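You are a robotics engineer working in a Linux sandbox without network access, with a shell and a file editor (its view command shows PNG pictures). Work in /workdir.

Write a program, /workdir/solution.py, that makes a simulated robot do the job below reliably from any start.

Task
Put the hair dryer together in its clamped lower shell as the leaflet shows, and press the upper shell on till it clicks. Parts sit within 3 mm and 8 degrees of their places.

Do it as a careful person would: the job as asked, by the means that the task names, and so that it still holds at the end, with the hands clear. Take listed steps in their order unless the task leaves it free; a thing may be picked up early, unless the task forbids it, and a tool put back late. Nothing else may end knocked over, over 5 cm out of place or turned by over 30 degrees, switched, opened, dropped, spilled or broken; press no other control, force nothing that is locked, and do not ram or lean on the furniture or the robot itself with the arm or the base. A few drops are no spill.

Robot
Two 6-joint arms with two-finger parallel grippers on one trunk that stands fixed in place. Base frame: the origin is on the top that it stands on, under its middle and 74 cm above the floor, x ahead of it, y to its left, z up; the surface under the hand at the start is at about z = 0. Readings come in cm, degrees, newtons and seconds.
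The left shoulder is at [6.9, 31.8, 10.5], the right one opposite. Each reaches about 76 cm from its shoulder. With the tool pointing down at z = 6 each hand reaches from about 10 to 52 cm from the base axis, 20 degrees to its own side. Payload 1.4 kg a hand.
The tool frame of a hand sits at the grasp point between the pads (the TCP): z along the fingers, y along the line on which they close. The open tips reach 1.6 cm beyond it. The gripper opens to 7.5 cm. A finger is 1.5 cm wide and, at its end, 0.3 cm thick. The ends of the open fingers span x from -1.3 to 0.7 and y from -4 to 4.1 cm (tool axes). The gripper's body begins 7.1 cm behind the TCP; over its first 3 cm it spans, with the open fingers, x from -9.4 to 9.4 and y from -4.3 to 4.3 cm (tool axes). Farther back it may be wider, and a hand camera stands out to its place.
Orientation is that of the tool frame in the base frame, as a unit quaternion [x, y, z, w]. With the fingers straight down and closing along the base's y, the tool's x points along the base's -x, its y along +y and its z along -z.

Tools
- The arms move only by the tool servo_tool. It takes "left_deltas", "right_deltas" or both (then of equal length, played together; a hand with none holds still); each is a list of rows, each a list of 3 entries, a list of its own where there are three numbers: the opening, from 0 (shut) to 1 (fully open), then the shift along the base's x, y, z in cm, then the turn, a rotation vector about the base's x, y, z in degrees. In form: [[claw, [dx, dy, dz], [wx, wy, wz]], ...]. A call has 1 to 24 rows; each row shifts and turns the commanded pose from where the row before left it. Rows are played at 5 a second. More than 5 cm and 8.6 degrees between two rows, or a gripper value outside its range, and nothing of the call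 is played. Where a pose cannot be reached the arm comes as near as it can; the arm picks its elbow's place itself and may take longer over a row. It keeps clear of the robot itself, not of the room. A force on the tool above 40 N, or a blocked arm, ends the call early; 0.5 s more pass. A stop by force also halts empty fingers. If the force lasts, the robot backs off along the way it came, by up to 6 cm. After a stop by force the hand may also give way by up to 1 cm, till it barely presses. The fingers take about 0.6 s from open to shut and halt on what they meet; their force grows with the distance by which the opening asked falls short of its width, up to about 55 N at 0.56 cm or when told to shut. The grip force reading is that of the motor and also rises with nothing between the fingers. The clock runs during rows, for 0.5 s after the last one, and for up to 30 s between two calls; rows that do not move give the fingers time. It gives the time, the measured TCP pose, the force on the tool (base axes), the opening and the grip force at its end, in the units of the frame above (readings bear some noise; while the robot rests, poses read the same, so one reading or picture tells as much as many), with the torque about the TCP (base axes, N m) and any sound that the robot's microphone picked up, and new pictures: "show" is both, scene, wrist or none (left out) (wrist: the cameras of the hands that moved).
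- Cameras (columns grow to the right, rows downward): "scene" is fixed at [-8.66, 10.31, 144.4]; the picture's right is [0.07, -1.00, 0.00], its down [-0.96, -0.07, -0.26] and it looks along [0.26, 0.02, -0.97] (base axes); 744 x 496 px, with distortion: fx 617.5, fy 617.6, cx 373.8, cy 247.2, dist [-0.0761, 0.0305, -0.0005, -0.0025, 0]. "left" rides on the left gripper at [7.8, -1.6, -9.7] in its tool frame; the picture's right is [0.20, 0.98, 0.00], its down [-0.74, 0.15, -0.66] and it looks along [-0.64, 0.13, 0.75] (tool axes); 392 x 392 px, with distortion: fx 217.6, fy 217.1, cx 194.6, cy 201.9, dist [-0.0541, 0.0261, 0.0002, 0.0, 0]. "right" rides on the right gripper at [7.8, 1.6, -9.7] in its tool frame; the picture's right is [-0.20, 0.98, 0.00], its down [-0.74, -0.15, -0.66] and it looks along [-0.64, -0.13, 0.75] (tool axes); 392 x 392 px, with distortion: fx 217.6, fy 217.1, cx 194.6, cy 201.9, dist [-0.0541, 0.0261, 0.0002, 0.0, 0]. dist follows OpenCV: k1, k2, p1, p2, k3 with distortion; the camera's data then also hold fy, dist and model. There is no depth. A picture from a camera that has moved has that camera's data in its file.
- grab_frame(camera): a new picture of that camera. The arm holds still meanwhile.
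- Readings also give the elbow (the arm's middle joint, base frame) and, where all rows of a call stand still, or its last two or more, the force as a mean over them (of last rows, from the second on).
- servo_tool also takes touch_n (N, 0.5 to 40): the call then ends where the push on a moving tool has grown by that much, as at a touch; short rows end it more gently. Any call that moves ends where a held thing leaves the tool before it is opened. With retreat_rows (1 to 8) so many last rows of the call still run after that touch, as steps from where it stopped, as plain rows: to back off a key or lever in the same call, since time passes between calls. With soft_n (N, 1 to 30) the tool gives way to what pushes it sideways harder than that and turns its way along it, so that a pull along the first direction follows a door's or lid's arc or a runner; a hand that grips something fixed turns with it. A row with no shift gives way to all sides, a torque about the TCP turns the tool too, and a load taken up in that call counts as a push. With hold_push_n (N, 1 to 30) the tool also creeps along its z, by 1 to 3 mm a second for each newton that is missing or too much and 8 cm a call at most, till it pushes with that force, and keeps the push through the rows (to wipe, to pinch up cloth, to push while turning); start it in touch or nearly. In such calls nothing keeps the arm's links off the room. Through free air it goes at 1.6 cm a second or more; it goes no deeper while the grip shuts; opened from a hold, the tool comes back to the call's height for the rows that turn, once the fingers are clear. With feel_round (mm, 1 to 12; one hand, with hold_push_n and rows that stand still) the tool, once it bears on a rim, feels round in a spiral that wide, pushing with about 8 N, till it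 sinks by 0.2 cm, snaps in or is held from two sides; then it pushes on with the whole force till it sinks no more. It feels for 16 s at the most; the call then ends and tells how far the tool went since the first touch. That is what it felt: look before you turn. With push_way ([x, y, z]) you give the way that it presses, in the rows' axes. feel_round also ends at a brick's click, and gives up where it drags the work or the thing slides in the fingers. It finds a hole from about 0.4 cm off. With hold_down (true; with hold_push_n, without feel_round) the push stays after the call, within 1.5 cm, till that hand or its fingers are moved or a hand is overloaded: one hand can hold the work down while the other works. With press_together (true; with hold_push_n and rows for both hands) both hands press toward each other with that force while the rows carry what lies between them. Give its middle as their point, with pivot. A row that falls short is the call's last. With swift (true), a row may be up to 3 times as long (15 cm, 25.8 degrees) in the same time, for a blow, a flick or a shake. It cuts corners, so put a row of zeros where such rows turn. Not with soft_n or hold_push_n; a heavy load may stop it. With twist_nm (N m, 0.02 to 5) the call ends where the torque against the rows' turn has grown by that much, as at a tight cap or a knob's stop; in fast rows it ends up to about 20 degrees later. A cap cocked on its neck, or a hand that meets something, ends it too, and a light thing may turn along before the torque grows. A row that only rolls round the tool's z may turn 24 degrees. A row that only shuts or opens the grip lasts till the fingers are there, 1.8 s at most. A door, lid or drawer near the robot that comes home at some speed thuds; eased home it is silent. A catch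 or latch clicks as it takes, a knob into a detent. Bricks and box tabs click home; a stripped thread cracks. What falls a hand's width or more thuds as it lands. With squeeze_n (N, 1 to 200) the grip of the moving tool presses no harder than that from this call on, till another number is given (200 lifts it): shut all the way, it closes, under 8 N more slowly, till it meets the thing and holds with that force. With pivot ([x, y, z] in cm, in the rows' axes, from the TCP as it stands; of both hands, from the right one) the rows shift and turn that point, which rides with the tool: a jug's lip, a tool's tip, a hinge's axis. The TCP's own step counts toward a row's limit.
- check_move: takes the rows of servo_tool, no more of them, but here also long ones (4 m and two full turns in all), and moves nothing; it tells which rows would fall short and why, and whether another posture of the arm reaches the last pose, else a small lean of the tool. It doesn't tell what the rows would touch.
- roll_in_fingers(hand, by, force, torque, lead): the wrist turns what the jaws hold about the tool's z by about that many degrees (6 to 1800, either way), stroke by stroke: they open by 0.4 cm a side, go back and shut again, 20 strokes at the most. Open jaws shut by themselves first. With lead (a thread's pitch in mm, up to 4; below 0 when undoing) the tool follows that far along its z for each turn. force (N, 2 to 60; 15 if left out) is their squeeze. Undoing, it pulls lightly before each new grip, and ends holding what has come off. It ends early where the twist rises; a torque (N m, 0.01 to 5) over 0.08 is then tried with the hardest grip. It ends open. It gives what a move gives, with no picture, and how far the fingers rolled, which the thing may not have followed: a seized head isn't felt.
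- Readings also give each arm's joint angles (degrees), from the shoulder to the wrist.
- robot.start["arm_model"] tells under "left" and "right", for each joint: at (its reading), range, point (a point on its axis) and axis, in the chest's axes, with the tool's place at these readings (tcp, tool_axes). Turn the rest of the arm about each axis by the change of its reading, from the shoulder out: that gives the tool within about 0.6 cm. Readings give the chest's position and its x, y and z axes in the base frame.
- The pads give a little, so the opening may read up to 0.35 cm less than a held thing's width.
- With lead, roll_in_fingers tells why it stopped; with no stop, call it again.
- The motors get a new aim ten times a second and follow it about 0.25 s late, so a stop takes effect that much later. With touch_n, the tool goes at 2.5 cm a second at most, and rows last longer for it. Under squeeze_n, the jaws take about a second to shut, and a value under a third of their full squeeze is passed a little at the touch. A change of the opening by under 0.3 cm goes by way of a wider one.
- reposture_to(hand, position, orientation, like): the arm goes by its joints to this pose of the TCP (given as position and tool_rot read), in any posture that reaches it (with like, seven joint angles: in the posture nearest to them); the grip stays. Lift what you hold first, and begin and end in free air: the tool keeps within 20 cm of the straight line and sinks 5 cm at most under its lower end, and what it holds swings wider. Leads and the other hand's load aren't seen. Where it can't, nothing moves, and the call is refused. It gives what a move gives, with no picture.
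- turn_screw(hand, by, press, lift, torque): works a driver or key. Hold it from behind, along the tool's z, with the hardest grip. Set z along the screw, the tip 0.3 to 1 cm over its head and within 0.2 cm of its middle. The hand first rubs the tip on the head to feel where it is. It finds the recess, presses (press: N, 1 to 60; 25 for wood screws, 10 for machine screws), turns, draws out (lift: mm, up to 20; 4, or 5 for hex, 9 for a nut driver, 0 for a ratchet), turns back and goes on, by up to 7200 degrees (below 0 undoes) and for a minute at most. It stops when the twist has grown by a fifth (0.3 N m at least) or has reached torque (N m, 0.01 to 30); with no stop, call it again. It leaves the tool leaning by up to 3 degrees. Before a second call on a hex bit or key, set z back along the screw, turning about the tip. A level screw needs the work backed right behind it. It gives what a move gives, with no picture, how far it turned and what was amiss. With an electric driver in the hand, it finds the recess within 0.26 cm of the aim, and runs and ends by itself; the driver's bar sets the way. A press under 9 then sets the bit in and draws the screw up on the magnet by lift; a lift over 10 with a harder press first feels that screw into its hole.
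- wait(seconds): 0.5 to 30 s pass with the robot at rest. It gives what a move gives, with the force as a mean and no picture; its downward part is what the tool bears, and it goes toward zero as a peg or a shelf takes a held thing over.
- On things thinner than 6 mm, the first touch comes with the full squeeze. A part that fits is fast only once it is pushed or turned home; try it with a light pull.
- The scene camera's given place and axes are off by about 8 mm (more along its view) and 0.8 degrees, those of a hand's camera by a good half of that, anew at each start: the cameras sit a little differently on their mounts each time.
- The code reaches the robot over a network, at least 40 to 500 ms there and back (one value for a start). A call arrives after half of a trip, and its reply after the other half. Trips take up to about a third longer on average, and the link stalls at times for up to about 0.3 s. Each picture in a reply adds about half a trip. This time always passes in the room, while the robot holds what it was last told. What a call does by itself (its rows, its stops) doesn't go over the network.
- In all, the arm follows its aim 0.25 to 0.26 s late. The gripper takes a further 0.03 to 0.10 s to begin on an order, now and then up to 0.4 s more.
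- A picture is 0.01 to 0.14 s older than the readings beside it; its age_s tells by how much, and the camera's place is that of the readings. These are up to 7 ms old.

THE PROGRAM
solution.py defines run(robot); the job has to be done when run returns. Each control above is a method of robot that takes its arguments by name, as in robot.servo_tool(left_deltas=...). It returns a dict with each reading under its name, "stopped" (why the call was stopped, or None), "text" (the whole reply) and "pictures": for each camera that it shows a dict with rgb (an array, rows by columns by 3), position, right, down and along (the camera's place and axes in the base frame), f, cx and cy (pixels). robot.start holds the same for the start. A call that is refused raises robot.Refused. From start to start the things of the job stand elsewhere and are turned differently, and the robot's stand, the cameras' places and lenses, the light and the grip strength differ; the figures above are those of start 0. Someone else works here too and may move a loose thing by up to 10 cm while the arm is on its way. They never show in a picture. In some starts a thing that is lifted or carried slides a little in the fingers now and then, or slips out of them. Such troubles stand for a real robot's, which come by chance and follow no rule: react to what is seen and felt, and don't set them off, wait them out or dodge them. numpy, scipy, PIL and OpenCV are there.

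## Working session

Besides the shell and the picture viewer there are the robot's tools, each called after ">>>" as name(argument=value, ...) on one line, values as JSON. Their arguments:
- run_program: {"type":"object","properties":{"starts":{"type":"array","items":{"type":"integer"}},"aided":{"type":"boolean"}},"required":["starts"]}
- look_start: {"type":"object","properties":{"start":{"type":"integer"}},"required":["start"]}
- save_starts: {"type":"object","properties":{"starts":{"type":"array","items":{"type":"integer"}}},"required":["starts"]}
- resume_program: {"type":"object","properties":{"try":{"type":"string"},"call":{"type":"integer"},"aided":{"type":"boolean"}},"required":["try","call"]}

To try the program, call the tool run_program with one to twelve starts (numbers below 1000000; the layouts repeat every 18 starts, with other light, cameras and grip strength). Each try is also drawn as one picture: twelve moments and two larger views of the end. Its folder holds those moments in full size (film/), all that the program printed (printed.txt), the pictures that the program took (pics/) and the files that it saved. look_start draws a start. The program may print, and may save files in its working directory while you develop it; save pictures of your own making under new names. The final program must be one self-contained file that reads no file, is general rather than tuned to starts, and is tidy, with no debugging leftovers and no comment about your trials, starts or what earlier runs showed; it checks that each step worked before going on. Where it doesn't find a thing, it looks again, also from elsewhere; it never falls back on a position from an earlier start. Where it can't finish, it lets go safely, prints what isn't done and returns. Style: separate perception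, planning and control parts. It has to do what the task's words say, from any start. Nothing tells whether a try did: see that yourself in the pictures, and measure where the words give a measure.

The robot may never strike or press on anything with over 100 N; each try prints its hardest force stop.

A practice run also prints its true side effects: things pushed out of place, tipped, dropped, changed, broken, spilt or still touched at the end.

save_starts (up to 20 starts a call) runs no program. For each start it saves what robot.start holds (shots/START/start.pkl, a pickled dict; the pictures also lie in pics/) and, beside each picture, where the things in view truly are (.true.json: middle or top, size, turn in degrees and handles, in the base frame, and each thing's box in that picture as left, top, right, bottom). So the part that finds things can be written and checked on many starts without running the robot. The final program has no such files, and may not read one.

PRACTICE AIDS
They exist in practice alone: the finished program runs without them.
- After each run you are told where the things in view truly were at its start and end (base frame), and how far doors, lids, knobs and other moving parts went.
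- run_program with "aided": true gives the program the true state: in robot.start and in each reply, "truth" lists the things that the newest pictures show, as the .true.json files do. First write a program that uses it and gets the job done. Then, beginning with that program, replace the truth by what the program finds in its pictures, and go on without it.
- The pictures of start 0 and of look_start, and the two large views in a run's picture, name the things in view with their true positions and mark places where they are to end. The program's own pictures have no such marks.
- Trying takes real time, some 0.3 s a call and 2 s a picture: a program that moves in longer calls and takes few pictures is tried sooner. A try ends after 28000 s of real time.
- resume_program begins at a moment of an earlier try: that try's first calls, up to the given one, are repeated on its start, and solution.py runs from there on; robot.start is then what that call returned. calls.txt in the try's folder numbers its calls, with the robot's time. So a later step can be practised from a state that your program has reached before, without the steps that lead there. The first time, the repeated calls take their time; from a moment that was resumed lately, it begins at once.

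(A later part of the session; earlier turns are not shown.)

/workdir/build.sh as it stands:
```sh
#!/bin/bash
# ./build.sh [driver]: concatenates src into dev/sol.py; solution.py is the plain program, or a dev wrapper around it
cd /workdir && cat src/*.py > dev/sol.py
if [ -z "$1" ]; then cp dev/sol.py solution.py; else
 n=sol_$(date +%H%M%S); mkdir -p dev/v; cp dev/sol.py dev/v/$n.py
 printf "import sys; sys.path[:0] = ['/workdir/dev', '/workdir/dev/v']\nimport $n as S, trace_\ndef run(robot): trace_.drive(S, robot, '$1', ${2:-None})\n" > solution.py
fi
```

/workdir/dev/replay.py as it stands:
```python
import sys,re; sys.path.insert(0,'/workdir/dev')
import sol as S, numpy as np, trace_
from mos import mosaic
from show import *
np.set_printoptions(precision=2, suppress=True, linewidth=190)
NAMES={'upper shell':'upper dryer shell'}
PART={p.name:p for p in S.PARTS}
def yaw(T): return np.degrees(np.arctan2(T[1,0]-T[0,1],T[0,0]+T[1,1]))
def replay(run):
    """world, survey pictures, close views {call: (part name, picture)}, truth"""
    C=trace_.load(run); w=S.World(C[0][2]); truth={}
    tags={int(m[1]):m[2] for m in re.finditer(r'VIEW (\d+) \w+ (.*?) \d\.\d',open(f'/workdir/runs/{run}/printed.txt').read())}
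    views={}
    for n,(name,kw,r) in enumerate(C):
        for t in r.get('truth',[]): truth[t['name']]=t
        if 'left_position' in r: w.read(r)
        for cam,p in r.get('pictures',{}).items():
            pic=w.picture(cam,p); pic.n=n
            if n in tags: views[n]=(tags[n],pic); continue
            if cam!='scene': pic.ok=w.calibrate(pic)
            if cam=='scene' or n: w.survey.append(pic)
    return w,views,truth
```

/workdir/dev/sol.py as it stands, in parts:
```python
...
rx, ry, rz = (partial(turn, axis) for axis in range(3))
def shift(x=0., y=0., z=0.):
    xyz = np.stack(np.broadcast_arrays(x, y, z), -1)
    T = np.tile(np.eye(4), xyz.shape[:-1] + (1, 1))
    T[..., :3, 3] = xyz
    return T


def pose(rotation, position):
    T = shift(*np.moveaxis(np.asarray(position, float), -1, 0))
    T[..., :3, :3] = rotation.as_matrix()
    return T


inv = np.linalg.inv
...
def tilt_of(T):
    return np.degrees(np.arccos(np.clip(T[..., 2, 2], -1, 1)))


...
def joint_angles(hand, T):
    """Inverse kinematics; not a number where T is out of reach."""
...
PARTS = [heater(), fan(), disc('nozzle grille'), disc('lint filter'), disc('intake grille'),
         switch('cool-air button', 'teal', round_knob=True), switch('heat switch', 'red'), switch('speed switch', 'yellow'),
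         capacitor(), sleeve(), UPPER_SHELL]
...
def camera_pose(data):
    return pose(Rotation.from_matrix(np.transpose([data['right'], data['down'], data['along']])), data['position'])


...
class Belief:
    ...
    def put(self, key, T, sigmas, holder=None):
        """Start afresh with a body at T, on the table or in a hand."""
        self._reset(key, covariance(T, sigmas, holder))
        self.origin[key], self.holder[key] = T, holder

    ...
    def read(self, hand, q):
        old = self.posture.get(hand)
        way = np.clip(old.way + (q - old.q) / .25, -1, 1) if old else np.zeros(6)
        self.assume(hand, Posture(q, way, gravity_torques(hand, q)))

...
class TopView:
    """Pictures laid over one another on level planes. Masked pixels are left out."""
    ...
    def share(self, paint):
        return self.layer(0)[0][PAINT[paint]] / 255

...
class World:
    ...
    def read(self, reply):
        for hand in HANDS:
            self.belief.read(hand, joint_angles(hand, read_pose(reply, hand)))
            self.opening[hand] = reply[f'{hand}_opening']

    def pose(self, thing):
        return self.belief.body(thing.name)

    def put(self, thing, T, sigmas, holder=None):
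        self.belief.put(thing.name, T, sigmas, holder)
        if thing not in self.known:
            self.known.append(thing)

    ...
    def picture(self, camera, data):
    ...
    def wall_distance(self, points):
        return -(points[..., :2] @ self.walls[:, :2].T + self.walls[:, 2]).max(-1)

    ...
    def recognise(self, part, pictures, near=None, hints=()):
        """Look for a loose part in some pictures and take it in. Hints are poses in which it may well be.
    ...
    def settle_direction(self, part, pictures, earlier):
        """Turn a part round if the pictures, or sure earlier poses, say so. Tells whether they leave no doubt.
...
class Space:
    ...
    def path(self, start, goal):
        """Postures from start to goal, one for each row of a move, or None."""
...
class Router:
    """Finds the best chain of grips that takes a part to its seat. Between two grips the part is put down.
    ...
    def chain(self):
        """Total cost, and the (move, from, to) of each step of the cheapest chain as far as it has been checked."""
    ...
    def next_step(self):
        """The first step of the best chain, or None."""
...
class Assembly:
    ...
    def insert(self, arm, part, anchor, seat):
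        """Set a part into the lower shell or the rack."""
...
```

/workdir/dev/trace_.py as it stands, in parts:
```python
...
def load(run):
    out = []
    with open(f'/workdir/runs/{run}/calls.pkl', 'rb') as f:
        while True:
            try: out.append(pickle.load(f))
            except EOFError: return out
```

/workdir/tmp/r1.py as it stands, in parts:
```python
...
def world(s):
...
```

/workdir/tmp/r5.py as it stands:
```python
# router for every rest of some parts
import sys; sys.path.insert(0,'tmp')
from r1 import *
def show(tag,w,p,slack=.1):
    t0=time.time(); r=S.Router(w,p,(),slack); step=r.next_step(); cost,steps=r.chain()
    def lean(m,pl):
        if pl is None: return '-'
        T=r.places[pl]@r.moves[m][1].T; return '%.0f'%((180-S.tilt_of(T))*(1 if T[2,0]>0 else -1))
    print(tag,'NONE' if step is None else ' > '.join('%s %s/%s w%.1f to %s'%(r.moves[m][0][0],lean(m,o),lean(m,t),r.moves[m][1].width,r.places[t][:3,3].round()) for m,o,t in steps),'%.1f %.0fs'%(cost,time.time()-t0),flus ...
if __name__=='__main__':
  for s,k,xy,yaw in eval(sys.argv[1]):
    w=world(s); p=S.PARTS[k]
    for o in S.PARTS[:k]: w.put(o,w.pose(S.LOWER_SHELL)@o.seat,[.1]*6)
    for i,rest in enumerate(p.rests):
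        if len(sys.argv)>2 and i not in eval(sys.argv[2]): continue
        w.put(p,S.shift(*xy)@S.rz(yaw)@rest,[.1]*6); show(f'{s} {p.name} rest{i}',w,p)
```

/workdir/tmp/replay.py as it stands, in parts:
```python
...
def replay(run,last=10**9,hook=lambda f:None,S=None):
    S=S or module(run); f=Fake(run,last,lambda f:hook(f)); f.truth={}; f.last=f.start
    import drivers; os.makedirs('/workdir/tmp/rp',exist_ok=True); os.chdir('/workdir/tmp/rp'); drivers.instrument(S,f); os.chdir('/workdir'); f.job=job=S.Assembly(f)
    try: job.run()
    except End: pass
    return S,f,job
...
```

>>> run_program(starts=[103,104,105,106,107,108,109,110,111])

```text
start 103: the program ran to its end; ended at 791 s after 542 calls; force stops 0; side effects: none; picture: runs/029_start103/film.png
truly, at the start (base frame, cm): nozzle grille middle [26.5, 29.0, 3.0], turned -90.0 degrees; lint filter middle [27.5, 34.0, 4.1], turned -90.0 degrees; intake grille middle [27.5, 39.0, 4.1], turned -90.0 degrees; fan motor middle [17.0, 44.0, 3.6], turned -65.0 degrees; cool-air button middle [16.7, -22.4, 1.6], turned 71.0 degrees; heat switch middle [15.5, -1.3, 1.6], turned 173.0 degrees; speed switch middle [16.0, -27.3, 1.6], turned -41.0 degrees; capacitor middle [41.3, -37.6, 1.4], turned 94.0 degrees; cord sleeve middle [15.7, -35.0, 1.2], turned -141.0 degrees; upper dryer shell middle [35.1, -25.5, 2.2], turned -90.0 degrees; leaflet middle [55.9, 19.4, 13.3], turned -94.0 degrees
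truly, at the end (base frame, cm): nozzle grille middle [35.5, 21.3, 5.1], turned -90.0 degrees; lint filter middle [35.5, 6.4, 5.1], turned -90.0 degrees; intake grille middle [35.5, 5.2, 5.2], turned -90.0 degrees; heater coil middle [35.5, 17.5, 5.2], turned -90.0 degrees; fan motor middle [35.5, 10.2, 5.1], turned -90.0 degrees; cool-air button middle [29.9, 9.4, 5.5], turned -89.0 degrees; heat switch middle [27.6, 9.4, 5.5], turned 90.0 degrees; speed switch middle [25.3, 9.4, 5.5], turned 89.0 degrees; capacitor middle [22.8, 9.4, 5.0], turned -89.0 degrees; cord sleeve middle [12.9, -40.6, 1.1], turned -150.0 degrees; upper dryer shell middle [35.1, -25.5, 2.2], turned -90.0 degrees; leaflet middle [55.9, 19.4, 13.3], turned -94.0 degrees
heat switch: stopped in row 2 (left hand): the held thing left the tool; the commanded pose is now the measured one
cord sleeve: the cord sleeve is not where it was
cord sleeve: no grip takes the cord sleeve to its place
cord sleeve: no grip takes the cord sleeve to its place
cord sleeve: no grip takes the cord sleeve to its place
cord sleeve: no grip takes the cord sleeve to its place
cord sleeve: no grip takes the cord sleeve to its place
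cord sleeve: no grip takes the cord sleeve to its place
Not done: the cord sleeve could not be fitted. Parts that are not in their places: cord sleeve, upper shell.

start 104: the program ran to its end; ended at 922 s after 640 calls; force stops 0; side effects: none; picture: runs/029_start104/film.png
truly, at the start (base frame, cm): nozzle grille middle [31.5, 39.0, 3.0], turned -90.0 degrees; lint filter middle [32.5, 44.0, 4.1], turned -90.0 degrees; intake grille middle [32.5, 49.0, 4.1], turned -90.0 degrees; heater coil middle [31.4, 33.6, 3.1], turned -63.0 degrees; fan motor middle [46.8, 62.0, 3.6], turned -112.0 degrees; cool-air button middle [36.7, 1.8, 1.6], turned -44.0 degrees; heat switch middle [22.5, -26.0, 1.6], turned -40.0 degrees; speed switch middle [47.5, -1.0, 1.6], turned -2.0 degrees; capacitor middle [38.7, 10.0, 1.1], turned 148.0 degrees; cord sleeve middle [42.2, -36.5, 1.2], turned 63.0 degrees; upper dryer shell middle [52.6, -19.5, 2.2], turned 79.0 degrees; clean sled middle [30.0, 91.0, 1.6], turned -90.0 degrees; taped drive lid middle [42.1, 87.0, 2.5], turned -90.0 degrees
truly, at the end (base frame, cm): nozzle grille middle [40.5, 31.3, 5.1], turned -90.0 degrees; cool-air button middle [34.9, 19.4, 5.5], turned -90.0 degrees; heat switch middle [32.6, 19.4, 5.5], turned 90.0 degrees; speed switch middle [30.3, 19.4, 5.5], turned -90.0 degrees; cord sleeve middle [24.3, 19.4, 5.2], turned -90.0 degrees; upper dryer shell middle [34.2, 23.1, 7.2], turned -90.0 degrees; leaflet middle [60.8, 25.6, 13.3], turned -91.0 degrees
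The hair dryer is assembled and its upper shell has clicked home.

start 105: the program ran to its end; ended at 866 s after 640 calls; force stops 0; side effects: none; picture: runs/029_start105/film.png
truly, at the start (base frame, cm): nozzle grille middle [31.5, 39.0, 3.0], turned -90.0 degrees; lint filter middle [32.5, 44.0, 4.1], turned -90.0 degrees; intake grille middle [32.5, 49.0, 4.1], turned -90.0 degrees; heater coil middle [50.0, 18.5, 2.6], turned 64.0 degrees; fan motor middle [25.9, 58.7, 3.6], turned -161.0 degrees; cool-air button middle [17.3, -8.5, 1.6], turned 38.0 degrees; heat switch middle [45.1, -13.8, 1.9], turned -101.0 degrees; speed switch middle [25.8, 9.4, 1.6], turned 109.0 degrees; upper dryer shell middle [51.2, -29.4, 2.2], turned 94.0 degrees; leaflet middle [62.4, 17.0, 13.3], turned -90.0 degrees
truly, at the end (base frame, cm): nozzle grille middle [40.5, 31.3, 5.1], turned -90.0 degrees; cool-air button middle [34.9, 19.4, 5.5], turned 90.0 degrees; heat switch middle [32.6, 19.4, 5.5], turned -90.0 degrees; cord sleeve middle [24.2, 19.4, 5.2], turned -90.0 degrees; upper dryer shell middle [34.1, 23.1, 7.2], turned -90.0 degrees; leaflet middle [62.4, 17.0, 13.3], turned -90.0 degrees
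heater coil: the heater coil is not where it was
The hair dryer is assembled and its upper shell has clicked home.

start 106: the program ran to its end; ended at 1152 s after 703 calls; force stops 0; side effects: none; picture: runs/029_start106/film.png
truly, at the start (base frame, cm): lint filter middle [27.5, 39.0, 4.1], turned -90.0 degrees; intake grille middle [27.5, 44.0, 4.1], turned -90.0 degrees; heater coil middle [23.5, 23.8, 3.2], turned -132.0 degrees; fan motor middle [16.5, 48.6, 3.6], turned 1.0 degrees; cool-air button middle [18.9, -27.6, 1.6], turned 151.0 degrees; heat switch middle [22.7, 3.0, 1.6], turned -21.0 degrees; speed switch middle [23.1, -38.3, 1.6], turned 140.0 degrees; capacitor middle [40.8, 4.7, 1.1], turned -28.0 degrees; cord sleeve middle [15.1, -34.3, 1.2], turned 174.0 degrees; upper dryer shell middle [35.1, -20.5, 2.2], turned -90.0 degrees; leaflet middle [56.8, 11.8, 13.3], turned -87.0 degrees
truly, at the end (base frame, cm): cool-air button middle [29.9, 14.4, 5.5], turned -90.0 degrees; heat switch middle [27.6, 14.4, 5.5], turned 90.0 degrees; speed switch middle [25.3, 14.4, 5.5], turned -90.0 degrees; cord sleeve middle [19.2, 14.4, 5.2], turned -92.0 degrees; upper dryer shell middle [29.2, 18.1, 7.2], turned -90.0 degrees; leaflet middle [56.8, 11.8, 13.3], turned -87.0 degrees
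The hair dryer is assembled and its upper shell has clicked home.

start 107: the program ran to its end; ended at 942 s after 589 calls; force stops 0; side effects: none; picture: runs/029_start107/film.png
truly, at the start (base frame, cm): nozzle grille middle [31.5, 39.0, 3.0], turned -90.0 degrees; lint filter middle [32.5, 44.0, 4.1], turned -90.0 degrees; intake grille middle [32.5, 49.0, 4.1], turned -90.0 degrees; heater coil middle [47.0, 5.3, 2.6], turned -129.0 degrees; fan motor middle [27.3, 27.3, 4.2], turned -107.0 degrees; cool-air button middle [18.1, 11.3, 1.6], turned 126.0 degrees; speed switch middle [15.6, 3.8, 1.6], turned 124.0 degrees; capacitor middle [13.8, 14.3, 1.1], turned 136.0 degrees; cord sleeve middle [23.0, -21.0, 1.2], turned 148.0 degrees; upper dryer shell middle [57.2, -24.4, 1.9], turned -34.0 degrees; leaflet middle [62.6, 18.2, 13.3], turned -90.0 degrees
truly, at the end (base frame, cm): nozzle grille middle [40.5, 31.3, 5.1], turned -90.0 degrees; cool-air button middle [34.9, 19.4, 5.5], turned 90.0 degrees; heat switch middle [32.6, 19.4, 5.5], turned -91.0 degrees; cord sleeve middle [24.2, 19.4, 5.2], turned -90.0 degrees; upper dryer shell middle [34.1, 23.1, 7.2], turned -90.0 degrees; leaflet middle [62.6, 18.2, 13.3], turned -90.0 degrees
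The hair dryer is assembled and its upper shell has clicked home.

start 108: the program ran to its end; ended at 1003 s after 715 calls; force stops 0; side effects: none; picture: runs/029_start108/film.png
truly, at the start (base frame, cm): nozzle grille middle [31.5, 39.0, 3.0], turned -90.0 degrees; lint filter middle [32.5, 44.0, 4.1], turned -90.0 degrees; intake grille middle [32.5, 49.0, 4.1], turned -90.0 degrees; heater coil middle [17.3, 35.2, 2.6], turned 167.0 degrees; fan motor middle [27.3, 25.6, 4.2], turned 53.0 degrees; cool-air button middle [21.3, -23.7, 1.6], turned -49.0 degrees; heat switch middle [18.8, 17.1, 1.6], turned 27.0 degrees; speed switch middle [24.0, 9.9, 1.6], turned 33.0 degrees; capacitor middle [48.2, 7.5, 1.1], turned -162.0 degrees; cord sleeve middle [23.3, -31.4, 1.2], turned 174.0 degrees; upper dryer shell middle [55.4, -22.1, 2.2], turned 62.0 degrees; clean sled middle [30.0, 91.0, 1.6], turned -90.0 degrees; taped drive lid middle [42.1, 87.0, 2.5], turned -90.0 degrees
truly, at the end (base frame, cm): cool-air button middle [34.9, 19.4, 5.5], turned -90.0 degrees; heat switch middle [32.6, 19.4, 5.5], turned 90.0 degrees; speed switch middle [30.3, 19.4, 5.5], turned 90.0 degrees; cord sleeve middle [24.2, 19.4, 5.2], turned -90.0 degrees; upper dryer shell middle [34.1, 23.1, 7.2], turned -90.0 degrees; leaflet middle [61.8, 17.8, 13.3], turned -91.0 degrees
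The hair dryer is assembled and its upper shell has clicked home.

start 109: the program ran to its end; ended at 950 s after 585 calls; force stops 0; side effects: none; picture: runs/029_start109/film.png
truly, at the start (base frame, cm): nozzle grille middle [31.5, 39.0, 3.0], turned -90.0 degrees; lint filter middle [32.5, 44.0, 4.1], turned -90.0 degrees; intake grille middle [32.5, 49.0, 4.1], turned -90.0 degrees; heater coil middle [16.0, 38.5, 2.6], turned 138.0 degrees; fan motor middle [29.3, 26.7, 4.2], turned -23.0 degrees; cool-air button middle [43.3, 5.3, 1.6], turned -141.0 degrees; heat switch middle [17.8, 14.4, 1.6], turned 125.0 degrees; speed switch middle [35.6, 2.3, 1.6], turned 19.0 degrees; capacitor middle [38.7, 9.3, 1.1], turned -75.0 degrees; cord sleeve middle [28.5, -31.5, 1.2], turned -160.0 degrees; upper dryer shell middle [54.7, -26.5, 2.2], turned 99.0 degrees; clean sled middle [30.0, 91.0, 1.6], turned -90.0 degrees; taped drive lid middle [42.1, 87.0, 2.5], turned -90.0 degrees
truly, at the end (base frame, cm): cool-air button middle [34.9, 19.4, 5.5], turned -91.0 degrees; heat switch middle [32.6, 19.4, 5.5], turned 90.0 degrees; speed switch middle [30.3, 19.4, 5.5], turned 91.0 degrees; cord sleeve middle [24.2, 19.4, 5.2], turned -90.0 degrees; upper dryer shell middle [34.2, 23.1, 7.2], turned -90.0 degrees; leaflet middle [62.4, 17.0, 13.3], turned -90.0 degrees
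The hair dryer is assembled and its upper shell has clicked home.

start 110: the program ran to its end; ended at 918 s after 608 calls; force stops 0; side effects: none; picture: runs/029_start110/film.png
truly, at the start (base frame, cm): nozzle grille middle [26.5, 34.0, 3.0], turned -90.0 degrees; lint filter middle [27.5, 39.0, 4.1], turned -90.0 degrees; heater coil middle [34.1, 50.8, 2.8], turned 93.0 degrees; fan motor middle [15.1, 17.9, 3.6], turned 154.0 degrees; cool-air button middle [29.4, 2.5, 1.6], turned 125.0 degrees; heat switch middle [37.5, 1.3, 1.6], turned -99.0 degrees; speed switch middle [7.7, -2.1, 1.6], turned -122.0 degrees; capacitor middle [24.9, -26.1, 1.4], turned 141.0 degrees; cord sleeve middle [11.9, -12.8, 1.2], turned 119.0 degrees; upper dryer shell middle [45.9, -28.6, 2.2], turned 92.0 degrees; leaflet middle [54.0, 15.3, 13.3], turned -96.0 degrees
truly, at the end (base frame, cm): intake grille middle [35.5, 10.0, 5.1], turned -90.0 degrees; cool-air button middle [29.9, 14.4, 5.5], turned -91.0 degrees; heat switch middle [27.6, 14.4, 5.5], turned -90.0 degrees; speed switch middle [25.3, 14.4, 5.5], turned 90.0 degrees; cord sleeve middle [19.2, 14.4, 5.2], turned -90.0 degrees; upper dryer shell middle [29.1, 18.1, 7.2], turned -90.0 degrees; leaflet middle [54.0, 15.3, 13.3], turned -96.0 degrees
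speed switch: stopped in row 2 (right hand): the held thing left the tool; the commanded pose is now the measured one
The hair dryer is assembled and its upper shell has clicked home.

start 111: the program ran to its end; ended at 945 s after 557 calls; force stops 0; side effects: none; picture: runs/029_start111/film.png
truly, at the start (base frame, cm): nozzle grille middle [31.5, 29.0, 3.0], turned -90.0 degrees; lint filter middle [32.5, 34.0, 4.1], turned -90.0 degrees; intake grille middle [32.5, 39.0, 4.1], turned -90.0 degrees; heater coil middle [58.8, 39.3, 2.6], turned -152.0 degrees; fan motor middle [35.1, 48.3, 3.6], turned -72.0 degrees; cool-air button middle [40.9, 1.4, 1.6], turned 32.0 degrees; speed switch middle [55.0, -13.9, 1.6], turned 51.0 degrees; capacitor middle [44.6, -6.9, 1.1], turned -20.0 degrees; cord sleeve middle [41.4, -44.9, 1.2], turned -86.0 degrees; upper dryer shell middle [40.1, -25.5, 2.2], turned -90.0 degrees; leaflet middle [60.4, 10.7, 13.3], turned -91.0 degrees
truly, at the end (base frame, cm): nozzle grille middle [40.5, 21.3, 5.1], turned -90.0 degrees; cool-air button middle [34.9, 9.4, 5.5], turned 89.0 degrees; heat switch middle [32.6, 9.4, 5.5], turned -90.0 degrees; speed switch middle [30.3, 9.4, 5.5], turned 89.0 degrees; cord sleeve middle [24.2, 9.4, 5.2], turned -90.0 degrees; upper dryer shell middle [34.2, 13.1, 7.2], turned -90.0 degrees; leaflet middle [60.4, 10.7, 13.3], turned -91.0 degrees
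The hair dryer is assembled and its upper shell has clicked home.
```

View /workdir/runs/029_start103/film.png

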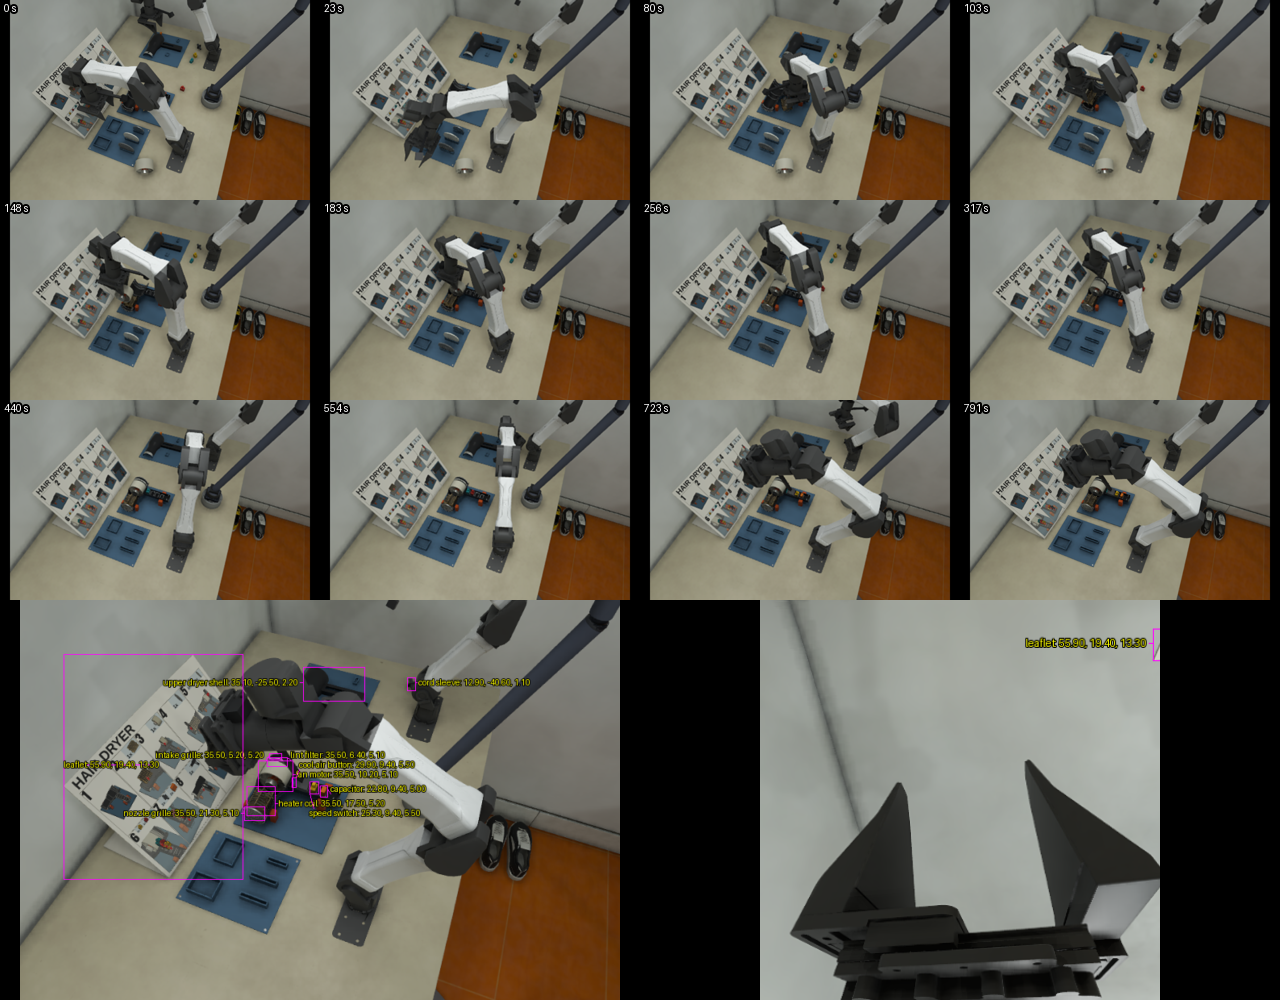

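```bash
cd /workdir; ls runs/029_start103/pics | grep png | tail -30 | tr '\n' ' '; tail -60 runs/029_start103/calls.txt | cut -c1-150 | head -30
```

```text
440_right.png 447_left.png 453_left.png 464_left.png 467_left.png 474_left.png 490_left.png 493_right.png 495_right.png 499_right.png 502_right.png 513_right.png 516_right.png 522_right.png 536_right.png 539_right.png 541_right.png 545_right.png 549_right.png 553_right.png 557_right.png 559_right.png 563_right.png 565_right.png 570_right.png 573_right.png 577_right.png 580_right.png 585_right.png 588_right.png 483 641.3 s servo_tool
484 642.1 s servo_tool
485 642.9 s servo_tool
486 644.0 s servo_tool
487 645.0 s servo_tool
488 647.3 s servo_tool
489 649.3 s servo_tool
490 649.4 s grab_frame
491 655.4 s servo_tool
492 657.0 s servo_tool
493 657.1 s grab_frame
494 660.4 s servo_tool
495 660.5 s grab_frame
496 667.7 s servo_tool
497 668.5 s servo_tool
498 669.3 s servo_tool
499 669.3 s grab_frame
500 671.0 s servo_tool
501 672.4 s servo_tool
502 676.0 s servo_tool
503 676.0 s grab_frame
504 682.4 s servo_tool
505 683.3 s servo_tool
506 683.4 s grab_frame
507 692.5 s servo_tool
508 693.9 s servo_tool
509 695.3 s servo_tool
510 695.4 s grab_frame
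511 699.1 s servo_tool
512 699.2 s grab_frame
```

```bash
cd /workdir; cat > tmp/sheet.py <<'EOF'
import sys, cv2, numpy as np, glob
run=sys.argv[1]; ims=[]
for n in sys.argv[2].split(','):
    for f in sorted(glob.glob(f'runs/{run}/pics/{int(n):03d}_*.png')):
        im=cv2.resize(cv2.imread(f),(392,392)); im=((im/255.)**.7*255).astype(np.uint8); cv2.putText(im,f.split('/')[-1],(2,385),0,.5,(0,255,255)); ims.append(im)
k=4 if len(ims)>9 else 3
ims+=[ims[0]*0]*(-len(ims)%k)
cv2.imwrite('tmp/a.png',np.vstack([np.hstack(ims[j:j+k]) for j in range(0,len(ims),k)]))
EOF
rm -f tmp/a.png; python tmp/sheet.py 029_start103 539,541,545,549,553,557,559,563,565,570,573,577
```

```text
(no output)
```

View /workdir/tmp/a.png

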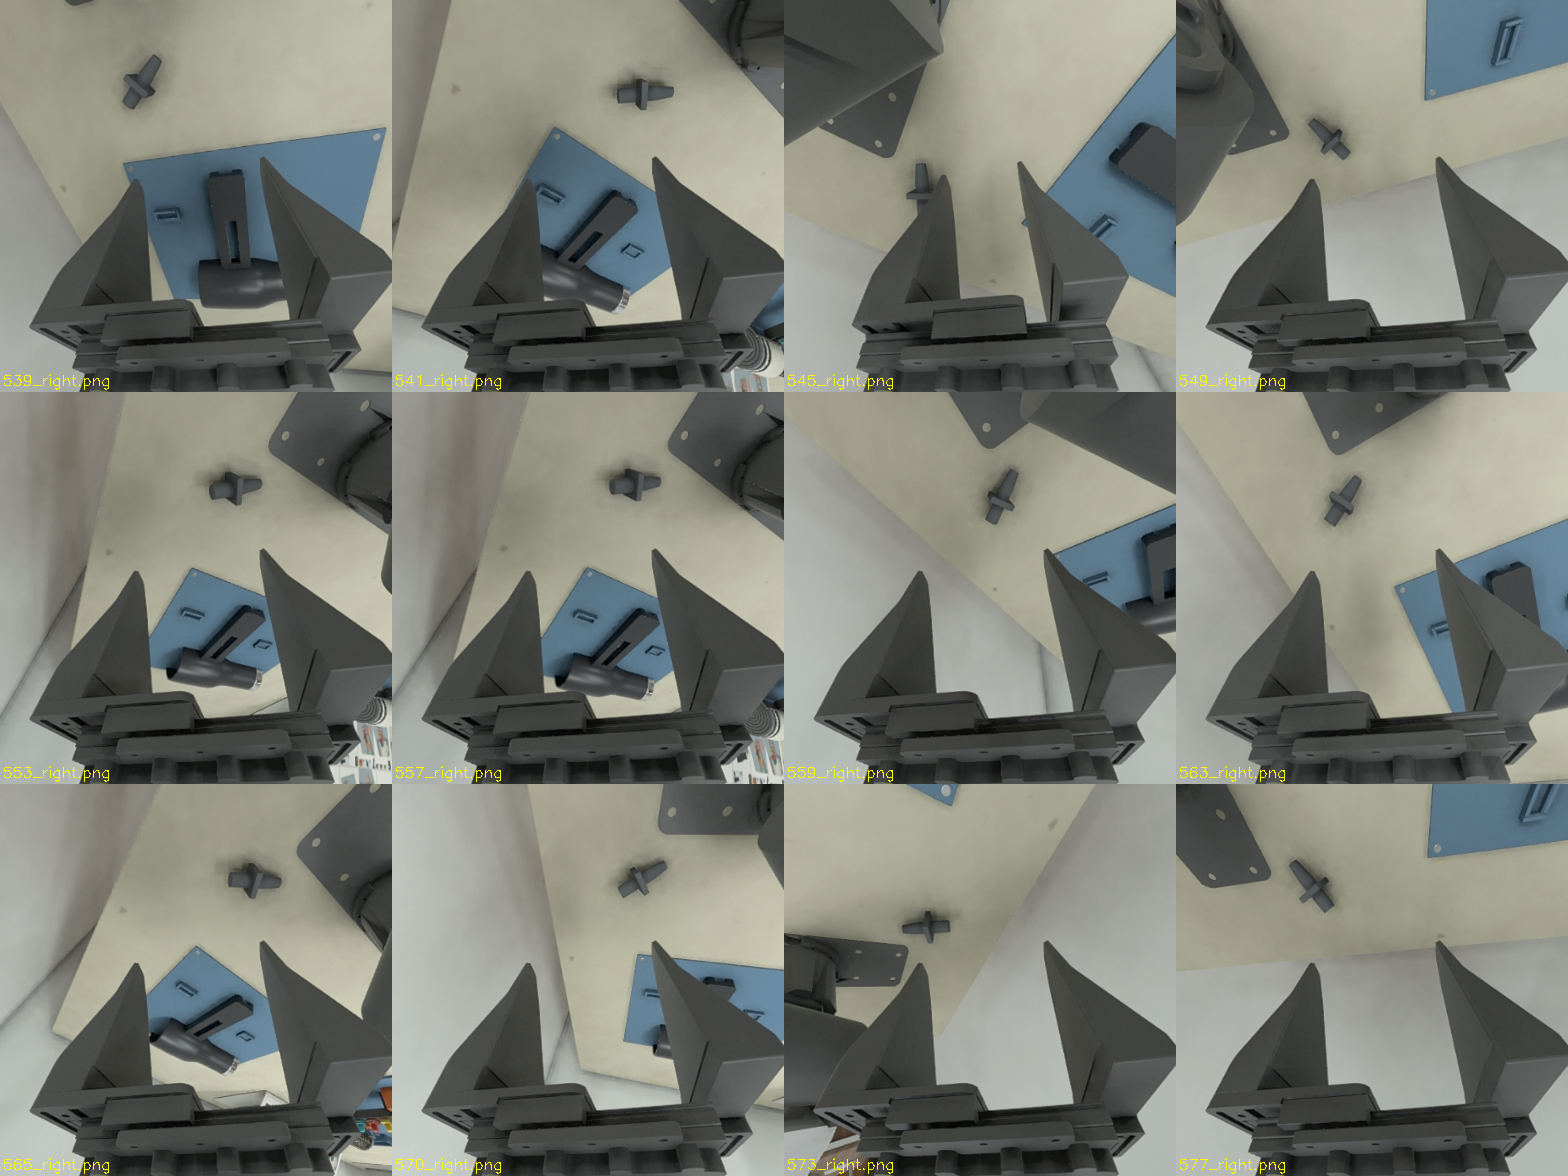

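```bash
cd /workdir; cat tmp/r1.py; cat tmp/r8.py
```

```text
# router on all layouts, from the truth
import sys,time,pickle; sys.path.insert(0,'dev'); sys.path.insert(0,'tmp')
from replay import *
from fake import truth
def world(s):
    st=pickle.load(open(f'shots/{s}/start.pkl','rb')); d=truth(s); w=S.World(st); w.survey.append(w.picture('scene',st['pictures']['scene']))
    t=d['nozzle grille']; R=S.rz(t['yaw']+90); F=S.shift(*t['centre'][:2])@R@S.shift(9.3,-19.6); w.put(S.LOWER_SHELL,F,[.1]*6)
    w.put(S.RACK,S.shift(*d['lint filter']['centre'][:2])@R,[.1]*6)
    t=d.get('leaflet'); w.put(S.LEAFLET,S.shift(*t['centre'][:2])@S.rz(t['yaw']+90)@S.shift(-9.65) if t else F@S.shift(11,-2),[.1]*6)
    for p in S.PARTS:
        t=d.get(NAMES.get(p.name,p.name))
        if t: R=S.rz(t['yaw']+90); w.put(p,S.shift(*(t['centre']-p.middle(R)))@R,[.1]*6)
    if s%18==16: w.put(S.PARTS[9],S.shift(15.1,-34.3,1.2)@S.rz(-96),[.1]*6)
    w.map_room(); c=np.array([(-35,-48),(73,-48),(73,100),(-35,100)]) if s%18!=9 else np.array([(-50,-40),(105,-40),(105,47),(-50,47)]); w.walls=S.ConvexHull(c).equations
    return w
if __name__=='__main__':
  for s in map(int,sys.argv[1:]):
    w=world(s); out=[]; t0=time.time()
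    for p in S.PARTS:
        if p not in w.known: out.append('?'); continue
        r=S.Router(w,p); step=r.next_step(); cost,steps=r.chain()
        out.append(p.name[:4]+':'+('NONE' if step is None else '>'.join(r.moves[m][0][0].upper()+'%.0f'%(180-S.tilt_of(r.places[t]@r.moves[m][1].T))+('' if r.moves[m][1].width==p.pinches[0].width else 'w%.1f'%r.moves[m][1].width) for m,o,t in steps)+'(%.1f)'%cost))
        w.put(p,w.pose(S.LOWER_SHELL)@p.seat,[.1]*6)
    print(s,' '.join(out),'%.0fs'%(time.time()-t0),flush=True)
import sys; sys.path.insert(0,'tmp')
from r5 import *
w=world(16); p=S.PARTS[9]
for tgt in [(15.1,-34.3,1.2),(16,-29,1.2),(12,-22,1),(17,35,2.6),(40,20,5),(8,-2,1.5),(20,-43,1.5)]:
    for hand in S.HANDS:
        t=time.time(); v=S.close_view(w,hand,np.array(tgt),2.7,[p])
        if v:
            eye=S.camera_poses(w,hand,v[1])[:3,3]; v2=S.close_view(w,hand,np.array(tgt),2.7,[p],[eye])
            print(tgt,hand,'%.1f'%v[0],v[1].round(),eye.round(),v2 and ('%.1f'%v2[0],S.camera_poses(w,hand,v2[1])[:3,3].round()),'%.1fs'%(time.time()-t))
        else: print(tgt,hand,None)
```

```bash
cd /workdir; ls dev/*.py; [ -f dev/replay.py ] && mv tmp/replay.py tmp/rerun.py; cat > tmp/r9.py <<'EOF'
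import sys; sys.path.insert(0,'tmp')
from r1 import *
w=world(13); p=S.PARTS[9]
for o in S.PARTS[:9]: w.put(o,w.pose(S.LOWER_SHELL)@o.seat,[.1]*6)
for x,y,yaw,rest in [(12.9,-40.6,-60,0),(12.9,-40.6,-60,3),(12.9,-40.6,120,0),(11.9,-40.6,-60,0),(11.9,-40.,-60,1),(15.7,-35,-51,0)]:
  for wall in (-48,-46,-60):
    w.walls=S.ConvexHull(np.array([(-35,wall),(73,wall),(73,100),(-35,100)])).equations
    w.put(p,S.shift(x,y)@S.rz(yaw)@p.rests[rest],[.1]*6); out=[]
    for slack in (.1,.5):
        r=S.Router(w,p,(),slack); step=r.next_step(); cost,steps=r.chain()
        out.append('NONE' if step is None else '>'.join(r.moves[m][0][0].upper()+'%.0f'%(180-S.tilt_of(r.places[t]@r.moves[m][1].T))+'w%.1f'%r.moves[m][1].width for m,o,t in steps)+'(%.1f)'%cost)
    print(x,y,yaw,rest,wall,out,flush=True)
EOF
python tmp/r9.py
```

```text
dev/base.py
dev/dbg.py
dev/drivers.py
dev/ed.py
dev/endcheck.py
dev/ex.py
dev/ex1.py
dev/ins.py
dev/insstat.py
dev/ip.py
dev/kin.py
dev/lg.py
dev/models.py
dev/mos.py
dev/replay.py
dev/rig.py
dev/show.py
dev/slides.py
dev/sol.py
dev/state.py
dev/trace_.py
dev/tv.py
dev/vis.py
12.9 -40.6 -60 0 -48 ['R20w4.6>L0w2.2(5.6)', 'R20w4.6>L0w2.2(5.6)']
12.9 -40.6 -60 0 -46 ['R20w4.6>L0w2.2(5.6)', 'R20w4.6>L0w2.2(5.6)']
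12.9 -40.6 -60 0 -60 ['R20w2.2>L0w2.2(2.6)', 'R20w2.2>L0w2.2(2.6)']
12.9 -40.6 -60 3 -48 ['R20w4.6>R35w4.6>L0w2.2(11.7)', 'R20w4.6>R35w4.6>L0w2.2(11.7)']
12.9 -40.6 -60 3 -46 ['R20w4.6>R35w4.6>L0w2.2(11.7)', 'R20w4.6>R35w4.6>L0w2.2(11.7)']
12.9 -40.6 -60 3 -60 ['R35w4.6>L0w2.2(6.4)', 'R35w4.6>L0w2.2(6.4)']
12.9 -40.6 120 0 -48 ['R20w4.6(4.5)', 'R20w4.6(4.5)']
12.9 -40.6 120 0 -46 ['R0w4.6>L0w2.2(5.3)', 'R0w4.6>L0w2.2(5.3)']
12.9 -40.6 120 0 -60 ['R20w2.2(0.6)', 'R20w2.2(0.6)']
11.9 -40.6 -60 0 -48 ['R30w4.6>L0w2.2(6.9)', 'R30w4.6>L0w2.2(6.9)']
11.9 -40.6 -60 0 -46 ['R30w4.6>L0w2.2(6.9)', 'R30w4.6>L0w2.2(6.9)']
11.9 -40.6 -60 0 -60 ['R20w2.2>L0w2.2(2.6)', 'R20w2.2>L0w2.2(2.6)']
11.9 -40.0 -60 1 -48 ['R10w4.6>L0w2.2(5.9)', 'R10w4.6>L0w2.2(5.9)']
11.9 -40.0 -60 1 -46 ['R20w4.6>L0w2.2(6.2)', 'R20w4.6>L0w2.2(6.2)']
11.9 -40.0 -60 1 -60 ['R10w2.2>L0w2.2(2.6)', 'R10w2.2>L0w2.2(2.6)']
15.7 -35 -51 0 -48 ['R10w2.2>L0w2.2(2.3)', 'R10w2.2>L0w2.2(2.3)']
15.7 -35 -51 0 -46 ['R20w4.6>L0w2.2(5.7)', 'R20w4.6>L0w2.2(5.7)']
15.7 -35 -51 0 -60 ['R10w2.2>L0w2.2(2.3)', 'R10w2.2>L0w2.2(2.3)']
```

```bash
cd /workdir; ./build.sh job
```

```text
(no output)
```

>>> run_program(starts=[103], aided=true)

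```text
start 103: the program ran to its end; ended at 1007 s after 701 calls; force stops 0; side effects: none; picture: runs/030_start103/film.png
truly, at the start (base frame, cm): nozzle grille middle [26.5, 29.0, 3.0], turned -90.0 degrees; lint filter middle [27.5, 34.0, 4.1], turned -90.0 degrees; intake grille middle [27.5, 39.0, 4.1], turned -90.0 degrees; fan motor middle [17.0, 44.0, 3.6], turned -65.0 degrees; cool-air button middle [16.7, -22.4, 1.6], turned 71.0 degrees; heat switch middle [15.5, -1.3, 1.6], turned 173.0 degrees; speed switch middle [16.0, -27.3, 1.6], turned -41.0 degrees; capacitor middle [41.3, -37.6, 1.4], turned 94.0 degrees; cord sleeve middle [15.7, -35.0, 1.2], turned -141.0 degrees; upper dryer shell middle [35.1, -25.5, 2.2], turned -90.0 degrees; leaflet middle [55.9, 19.4, 13.3], turned -94.0 degrees
truly, at the end (base frame, cm): nozzle grille middle [35.5, 21.3, 5.1], turned -90.0 degrees; cool-air button middle [29.9, 9.4, 5.5], turned -90.0 degrees; heat switch middle [27.6, 9.4, 5.5], turned -90.0 degrees; speed switch middle [25.3, 9.4, 5.5], turned 90.0 degrees; cord sleeve middle [19.2, 9.5, 5.2], turned -91.0 degrees; upper dryer shell middle [29.2, 13.1, 7.2], turned -90.0 degrees; leaflet middle [55.9, 19.4, 13.3], turned -94.0 degrees
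   [360] STOPPED stopped in row 1 (left hand): the held thing left the tool; the commanded pose is now the measured one
speed switch: stopped in row 1 (left hand): the held thing left the tool; the commanded pose is now the measured one
   [376] heard: thud
   [673] heard: snap
The hair dryer is assembled and its upper shell has clicked home.
calls 701 cpu 135 s robot time 1006.7 MB 274
```

```bash
cd /workdir; cat > tmp/r10.py <<'EOF'
import sys; sys.path.insert(0,'tmp')
from rerun import *
import cv2
S,f,job=replay('030_start103',19); w=job.world; p=S.PARTS[9]
print(np.round(w.walls,2)); print([(t.name,w.pose(t)[:2,3].round()) for t in w.known])
im=np.dstack([w.overview.share('table')*255,w.overview.share('table')*255,(w.wall_distance(S.TopView.CELLS)>0)*120]).astype(np.uint8)
cv2.imwrite('tmp/a.png',cv2.resize(im[::-1,::-1],None,fx=3,fy=3))
for o in S.PARTS[:9]: w.put(o,w.pose(S.LOWER_SHELL)@o.seat,[.1]*6)
for x,y,yaw,rest in [(12.9,-40.6,-60,0),(12.9,-40.6,-60,3),(12.9,-40.6,120,0),(11.9,-40.6,-60,0),(11.9,-40.,-60,1),(15.7,-35,-51,0)]:
    w.put(p,S.shift(x,y)@S.rz(yaw)@p.rests[rest],[.1]*6); out=[]
    for slack in (.1,.5):
        r=S.Router(w,p,(),slack); step=r.next_step(); cost,steps=r.chain()
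        out.append('NONE' if step is None else '>'.join(r.moves[m][0][0].upper()+'%.0f'%(180-S.tilt_of(r.places[t]@r.moves[m][1].T))+'w%.1f'%r.moves[m][1].width for m,o,t in steps)+'(%.1f)'%cost)
    print(x,y,yaw,rest,out,flush=True)
EOF
rm -f tmp/a.png; OMP_NUM_THREADS=1 OPENBLAS_NUM_THREADS=1 python tmp/r10.py; grep -E "ROUTE cord|recognise cord" runs/030_start103/log.txt | cut -c1-200
```

```text
[[  -1.      0.    -35.  ]
 [  -0.45    0.89  -50.98]
 [  -0.47    0.88  -49.95]
 [   1.     -0.01  -68.6 ]
 [   1.     -0.    -68.5 ]
 [   1.      0.03  -70.66]
 [  -0.43   -0.9   -49.4 ]
 [  -0.14   -0.99  -50.91]
 [   0.01   -1.    -50.69]
 [  -0.     -1.    -50.5 ]
 [   0.71   -0.71  -82.02]
 [   0.      1.    -81.5 ]
 [   0.05    1.    -83.94]
 [   0.95    0.32  -89.33]
 [   0.71    0.71 -104.3 ]
 [   0.97   -0.24  -77.01]
 [   0.95   -0.32  -79.06]]
[('lower shell', array([35., 10.])), ('rack', array([27., 35.])), ('nozzle grille', array([26., 30.])), ('lint filter', array([27., 35.])), ('intake grille', array([27., 40.])), ('leaflet', array([47., 20.])), ('upper shell', array([ 41., -29.])), ('cool-air button', array([ 16., -22.])), ('heat switch', array([15., -1.])), ('speed switch', array([ 15., -27.])), ('capacitor', array([ 41., -37.])), ('cord sleeve', array([ 15., -35.])), ('fan motor', array([17., 44.])), ('heater coil', array([28., 16.]))]
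12.9 -40.6 -60 0 ['R20w4.6>L0w2.2(5.6)', 'R20w4.6>L0w2.2(5.6)']
12.9 -40.6 -60 3 ['R20w4.6>R35w4.6>L0w2.2(11.7)', 'R20w4.6>R35w4.6>L0w2.2(11.7)']
12.9 -40.6 120 0 ['R10w4.6(3.7)', 'R10w4.6(3.7)']
11.9 -40.6 -60 0 ['R30w4.6>L0w2.2(6.9)', 'R30w4.6>L0w2.2(6.9)']
11.9 -40.0 -60 1 ['R0w4.6>L0w2.2(5.6)', 'R0w4.6>L0w2.2(5.6)']
15.7 -35 -51 0 ['R10w2.2>L0w2.2(2.3)', 'R10w2.2>L0w2.2(2.3)']
[18] recognise cord sleeve [18, 16, 13, 9, 7, 5, 3] q0.94 at [ 15.08 -34.68   1.18] y-51 err [-0.62  0.32 -0.02] y0 (t0) 2s
[532] recognise cord sleeve [532] q1.06 at [ 14.81 -35.12   1.18] y-51 err [-0.89 -0.12 -0.02] y0 (t0) 0s
[534] recognise cord sleeve [532, 534] q1.11 at [ 14.85 -35.18   1.2 ] y-51 err [-0.85 -0.18  0.  ] y0 (t0) 1s
[534] ROUTE cord sleeve right lean10 w2.2 to [ 20. -10.] > left lean0 w2.2 to [19.  9.] 2.3 (1s)
[548] ROUTE cord sleeve right lean11 w2.2 to [ 20. -10.] > left lean0 w2.2 to [19.  9.] 2.2 (0s)
[565] ROUTE cord sleeve left lean0 w2.2 to [19.  9.] 0.1 (0s)
[578] ROUTE cord sleeve left lean1 w2.2 to [19.  9.] 0.0 (0s)
```

View /workdir/tmp/a.png

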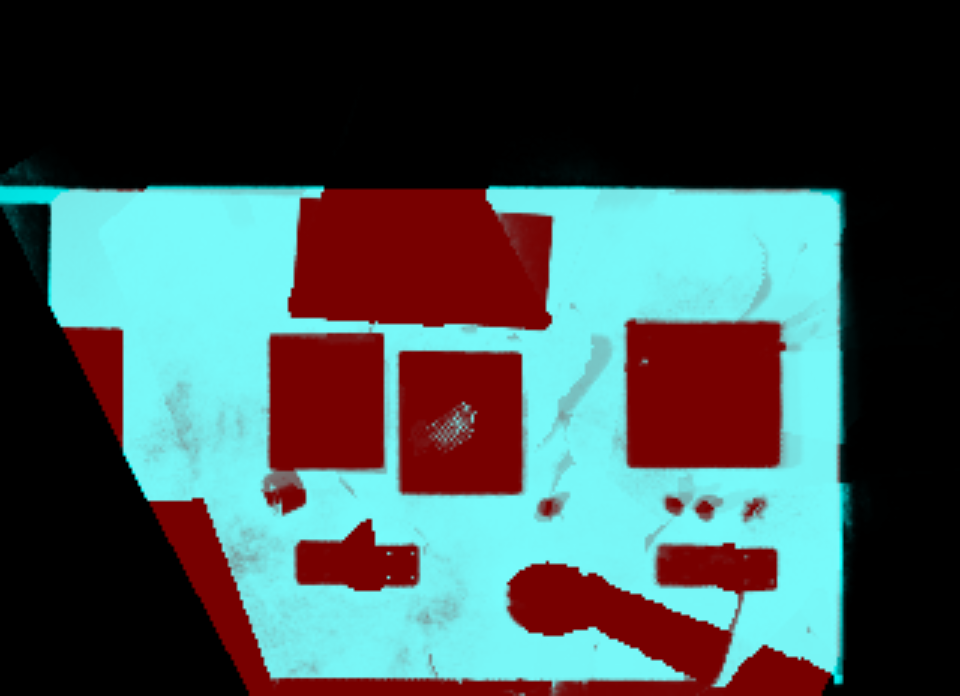

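```bash
cd /workdir; cat runs/029_start103/pics/553_right.json | head -c 700; echo; cat > tmp/r11.py <<'EOF'
import sys; sys.path.insert(0,'tmp')
from rerun import *
import cv2, json, time
S,f,job=replay('030_start103',535); w=job.world; p=S.PARTS[9]; b=w.belief
def pic(n):
    d=json.load(open(f'runs/029_start103/pics/{n}_right.json')); d=d.get('camera',d) if isinstance(d.get('camera'),dict) else d
    d['rgb']=cv2.imread(f'runs/029_start103/pics/{n}_right.png')[...,::-1].copy()
    b.read('right',S.joint_angles('right',S.camera_pose(d)@S.inv(b.origin['right','mount']))); w.opening['right']=7.5
    return w.picture('right',d)
import pickle
pickle.dump((b.x,b.P,b.index,b.origin,b.holder,{h:vars(v) for h,v in b.posture.items()},[t.name for t in w.known],w.tones,w.walls,w.inland,w.overview.layers),open('tmp/snap103.pkl','wb'))
for ns in [(549,553),(557,559),(563,565),(570,573)]:
    P=[pic(n) for n in ns]
    for q in P: q.n=0
    q=w.recognise(p,P,np.array([13,-40,1.]),[]); w.settle_direction(p,P,[]); T=w.pose(p); out=[]
    for slack in (.1,.5):
        t=time.time(); r=S.Router(w,p,(),slack); step=r.next_step(); cost,steps=r.chain()
        out.append(('NONE' if step is None else '')+'>'.join(r.moves[m][0][0].upper()+'%.0f'%(180-S.tilt_of(r.places[t]@r.moves[m][1].T))+'w%.1f'%r.moves[m][1].width for m,o,t in steps)+'(%.1f) %.0fs'%(cost,time.time()-t))
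    print(ns,'q%.2f'%q,T[:3,3],S.Rotation.from_matrix(T[:3,:3]).as_euler('ZYX',degrees=True),w.evidence.get(p),out,flush=True)
EOF
OMP_NUM_THREADS=1 OPENBLAS_NUM_THREADS=1 python tmp/r11.py
```

```text
{"position": [8.76, -47.43, 20.85], "right": [-0.4692, 0.8831, -0.0026], "down": [0.6465, 0.3456, 0.6801], "along": [0.6014, 0.3174, -0.7331], "f": 217.6, "cx": 194.6, "cy": 201.9, "fy": 217.1, "dist": [-0.0541, 0.0261, 0.0002, 0.0, 0], "model": "radial", "age_s": 0.051}
speed switch: stopped in row 1 (left hand): the held thing left the tool; the commanded pose is now the measured one
(549, 553) q1.06 [ 11.94 -40.97   1.24] [-59.49 -17.18  -0.18] 1.3465403151372546 ['NONEL180w2.2(inf) 3s', 'NONEL180w2.2(inf) 3s']
(557, 559) q1.06 [ 11.98 -40.92   1.22] [-59.55 -16.9   -0.35] 1.2642792279215682 ['NONEL180w2.2(inf) 3s', 'NONEL180w2.2(inf) 3s']
(563, 565) q1.05 [ 12.   -40.95   1.21] [-59.76 -17.19  -0.16] 1.656327525019608 ['NONEL180w2.2(inf) 3s', 'NONEL180w2.2(inf) 3s']
(570, 573) q1.01 [ 11.88 -40.87   1.25] [-60.1  -17.49  -0.18] 1.6911754715294114 ['NONEL180w2.2(inf) 3s', 'NONEL180w2.2(inf) 4s']
```

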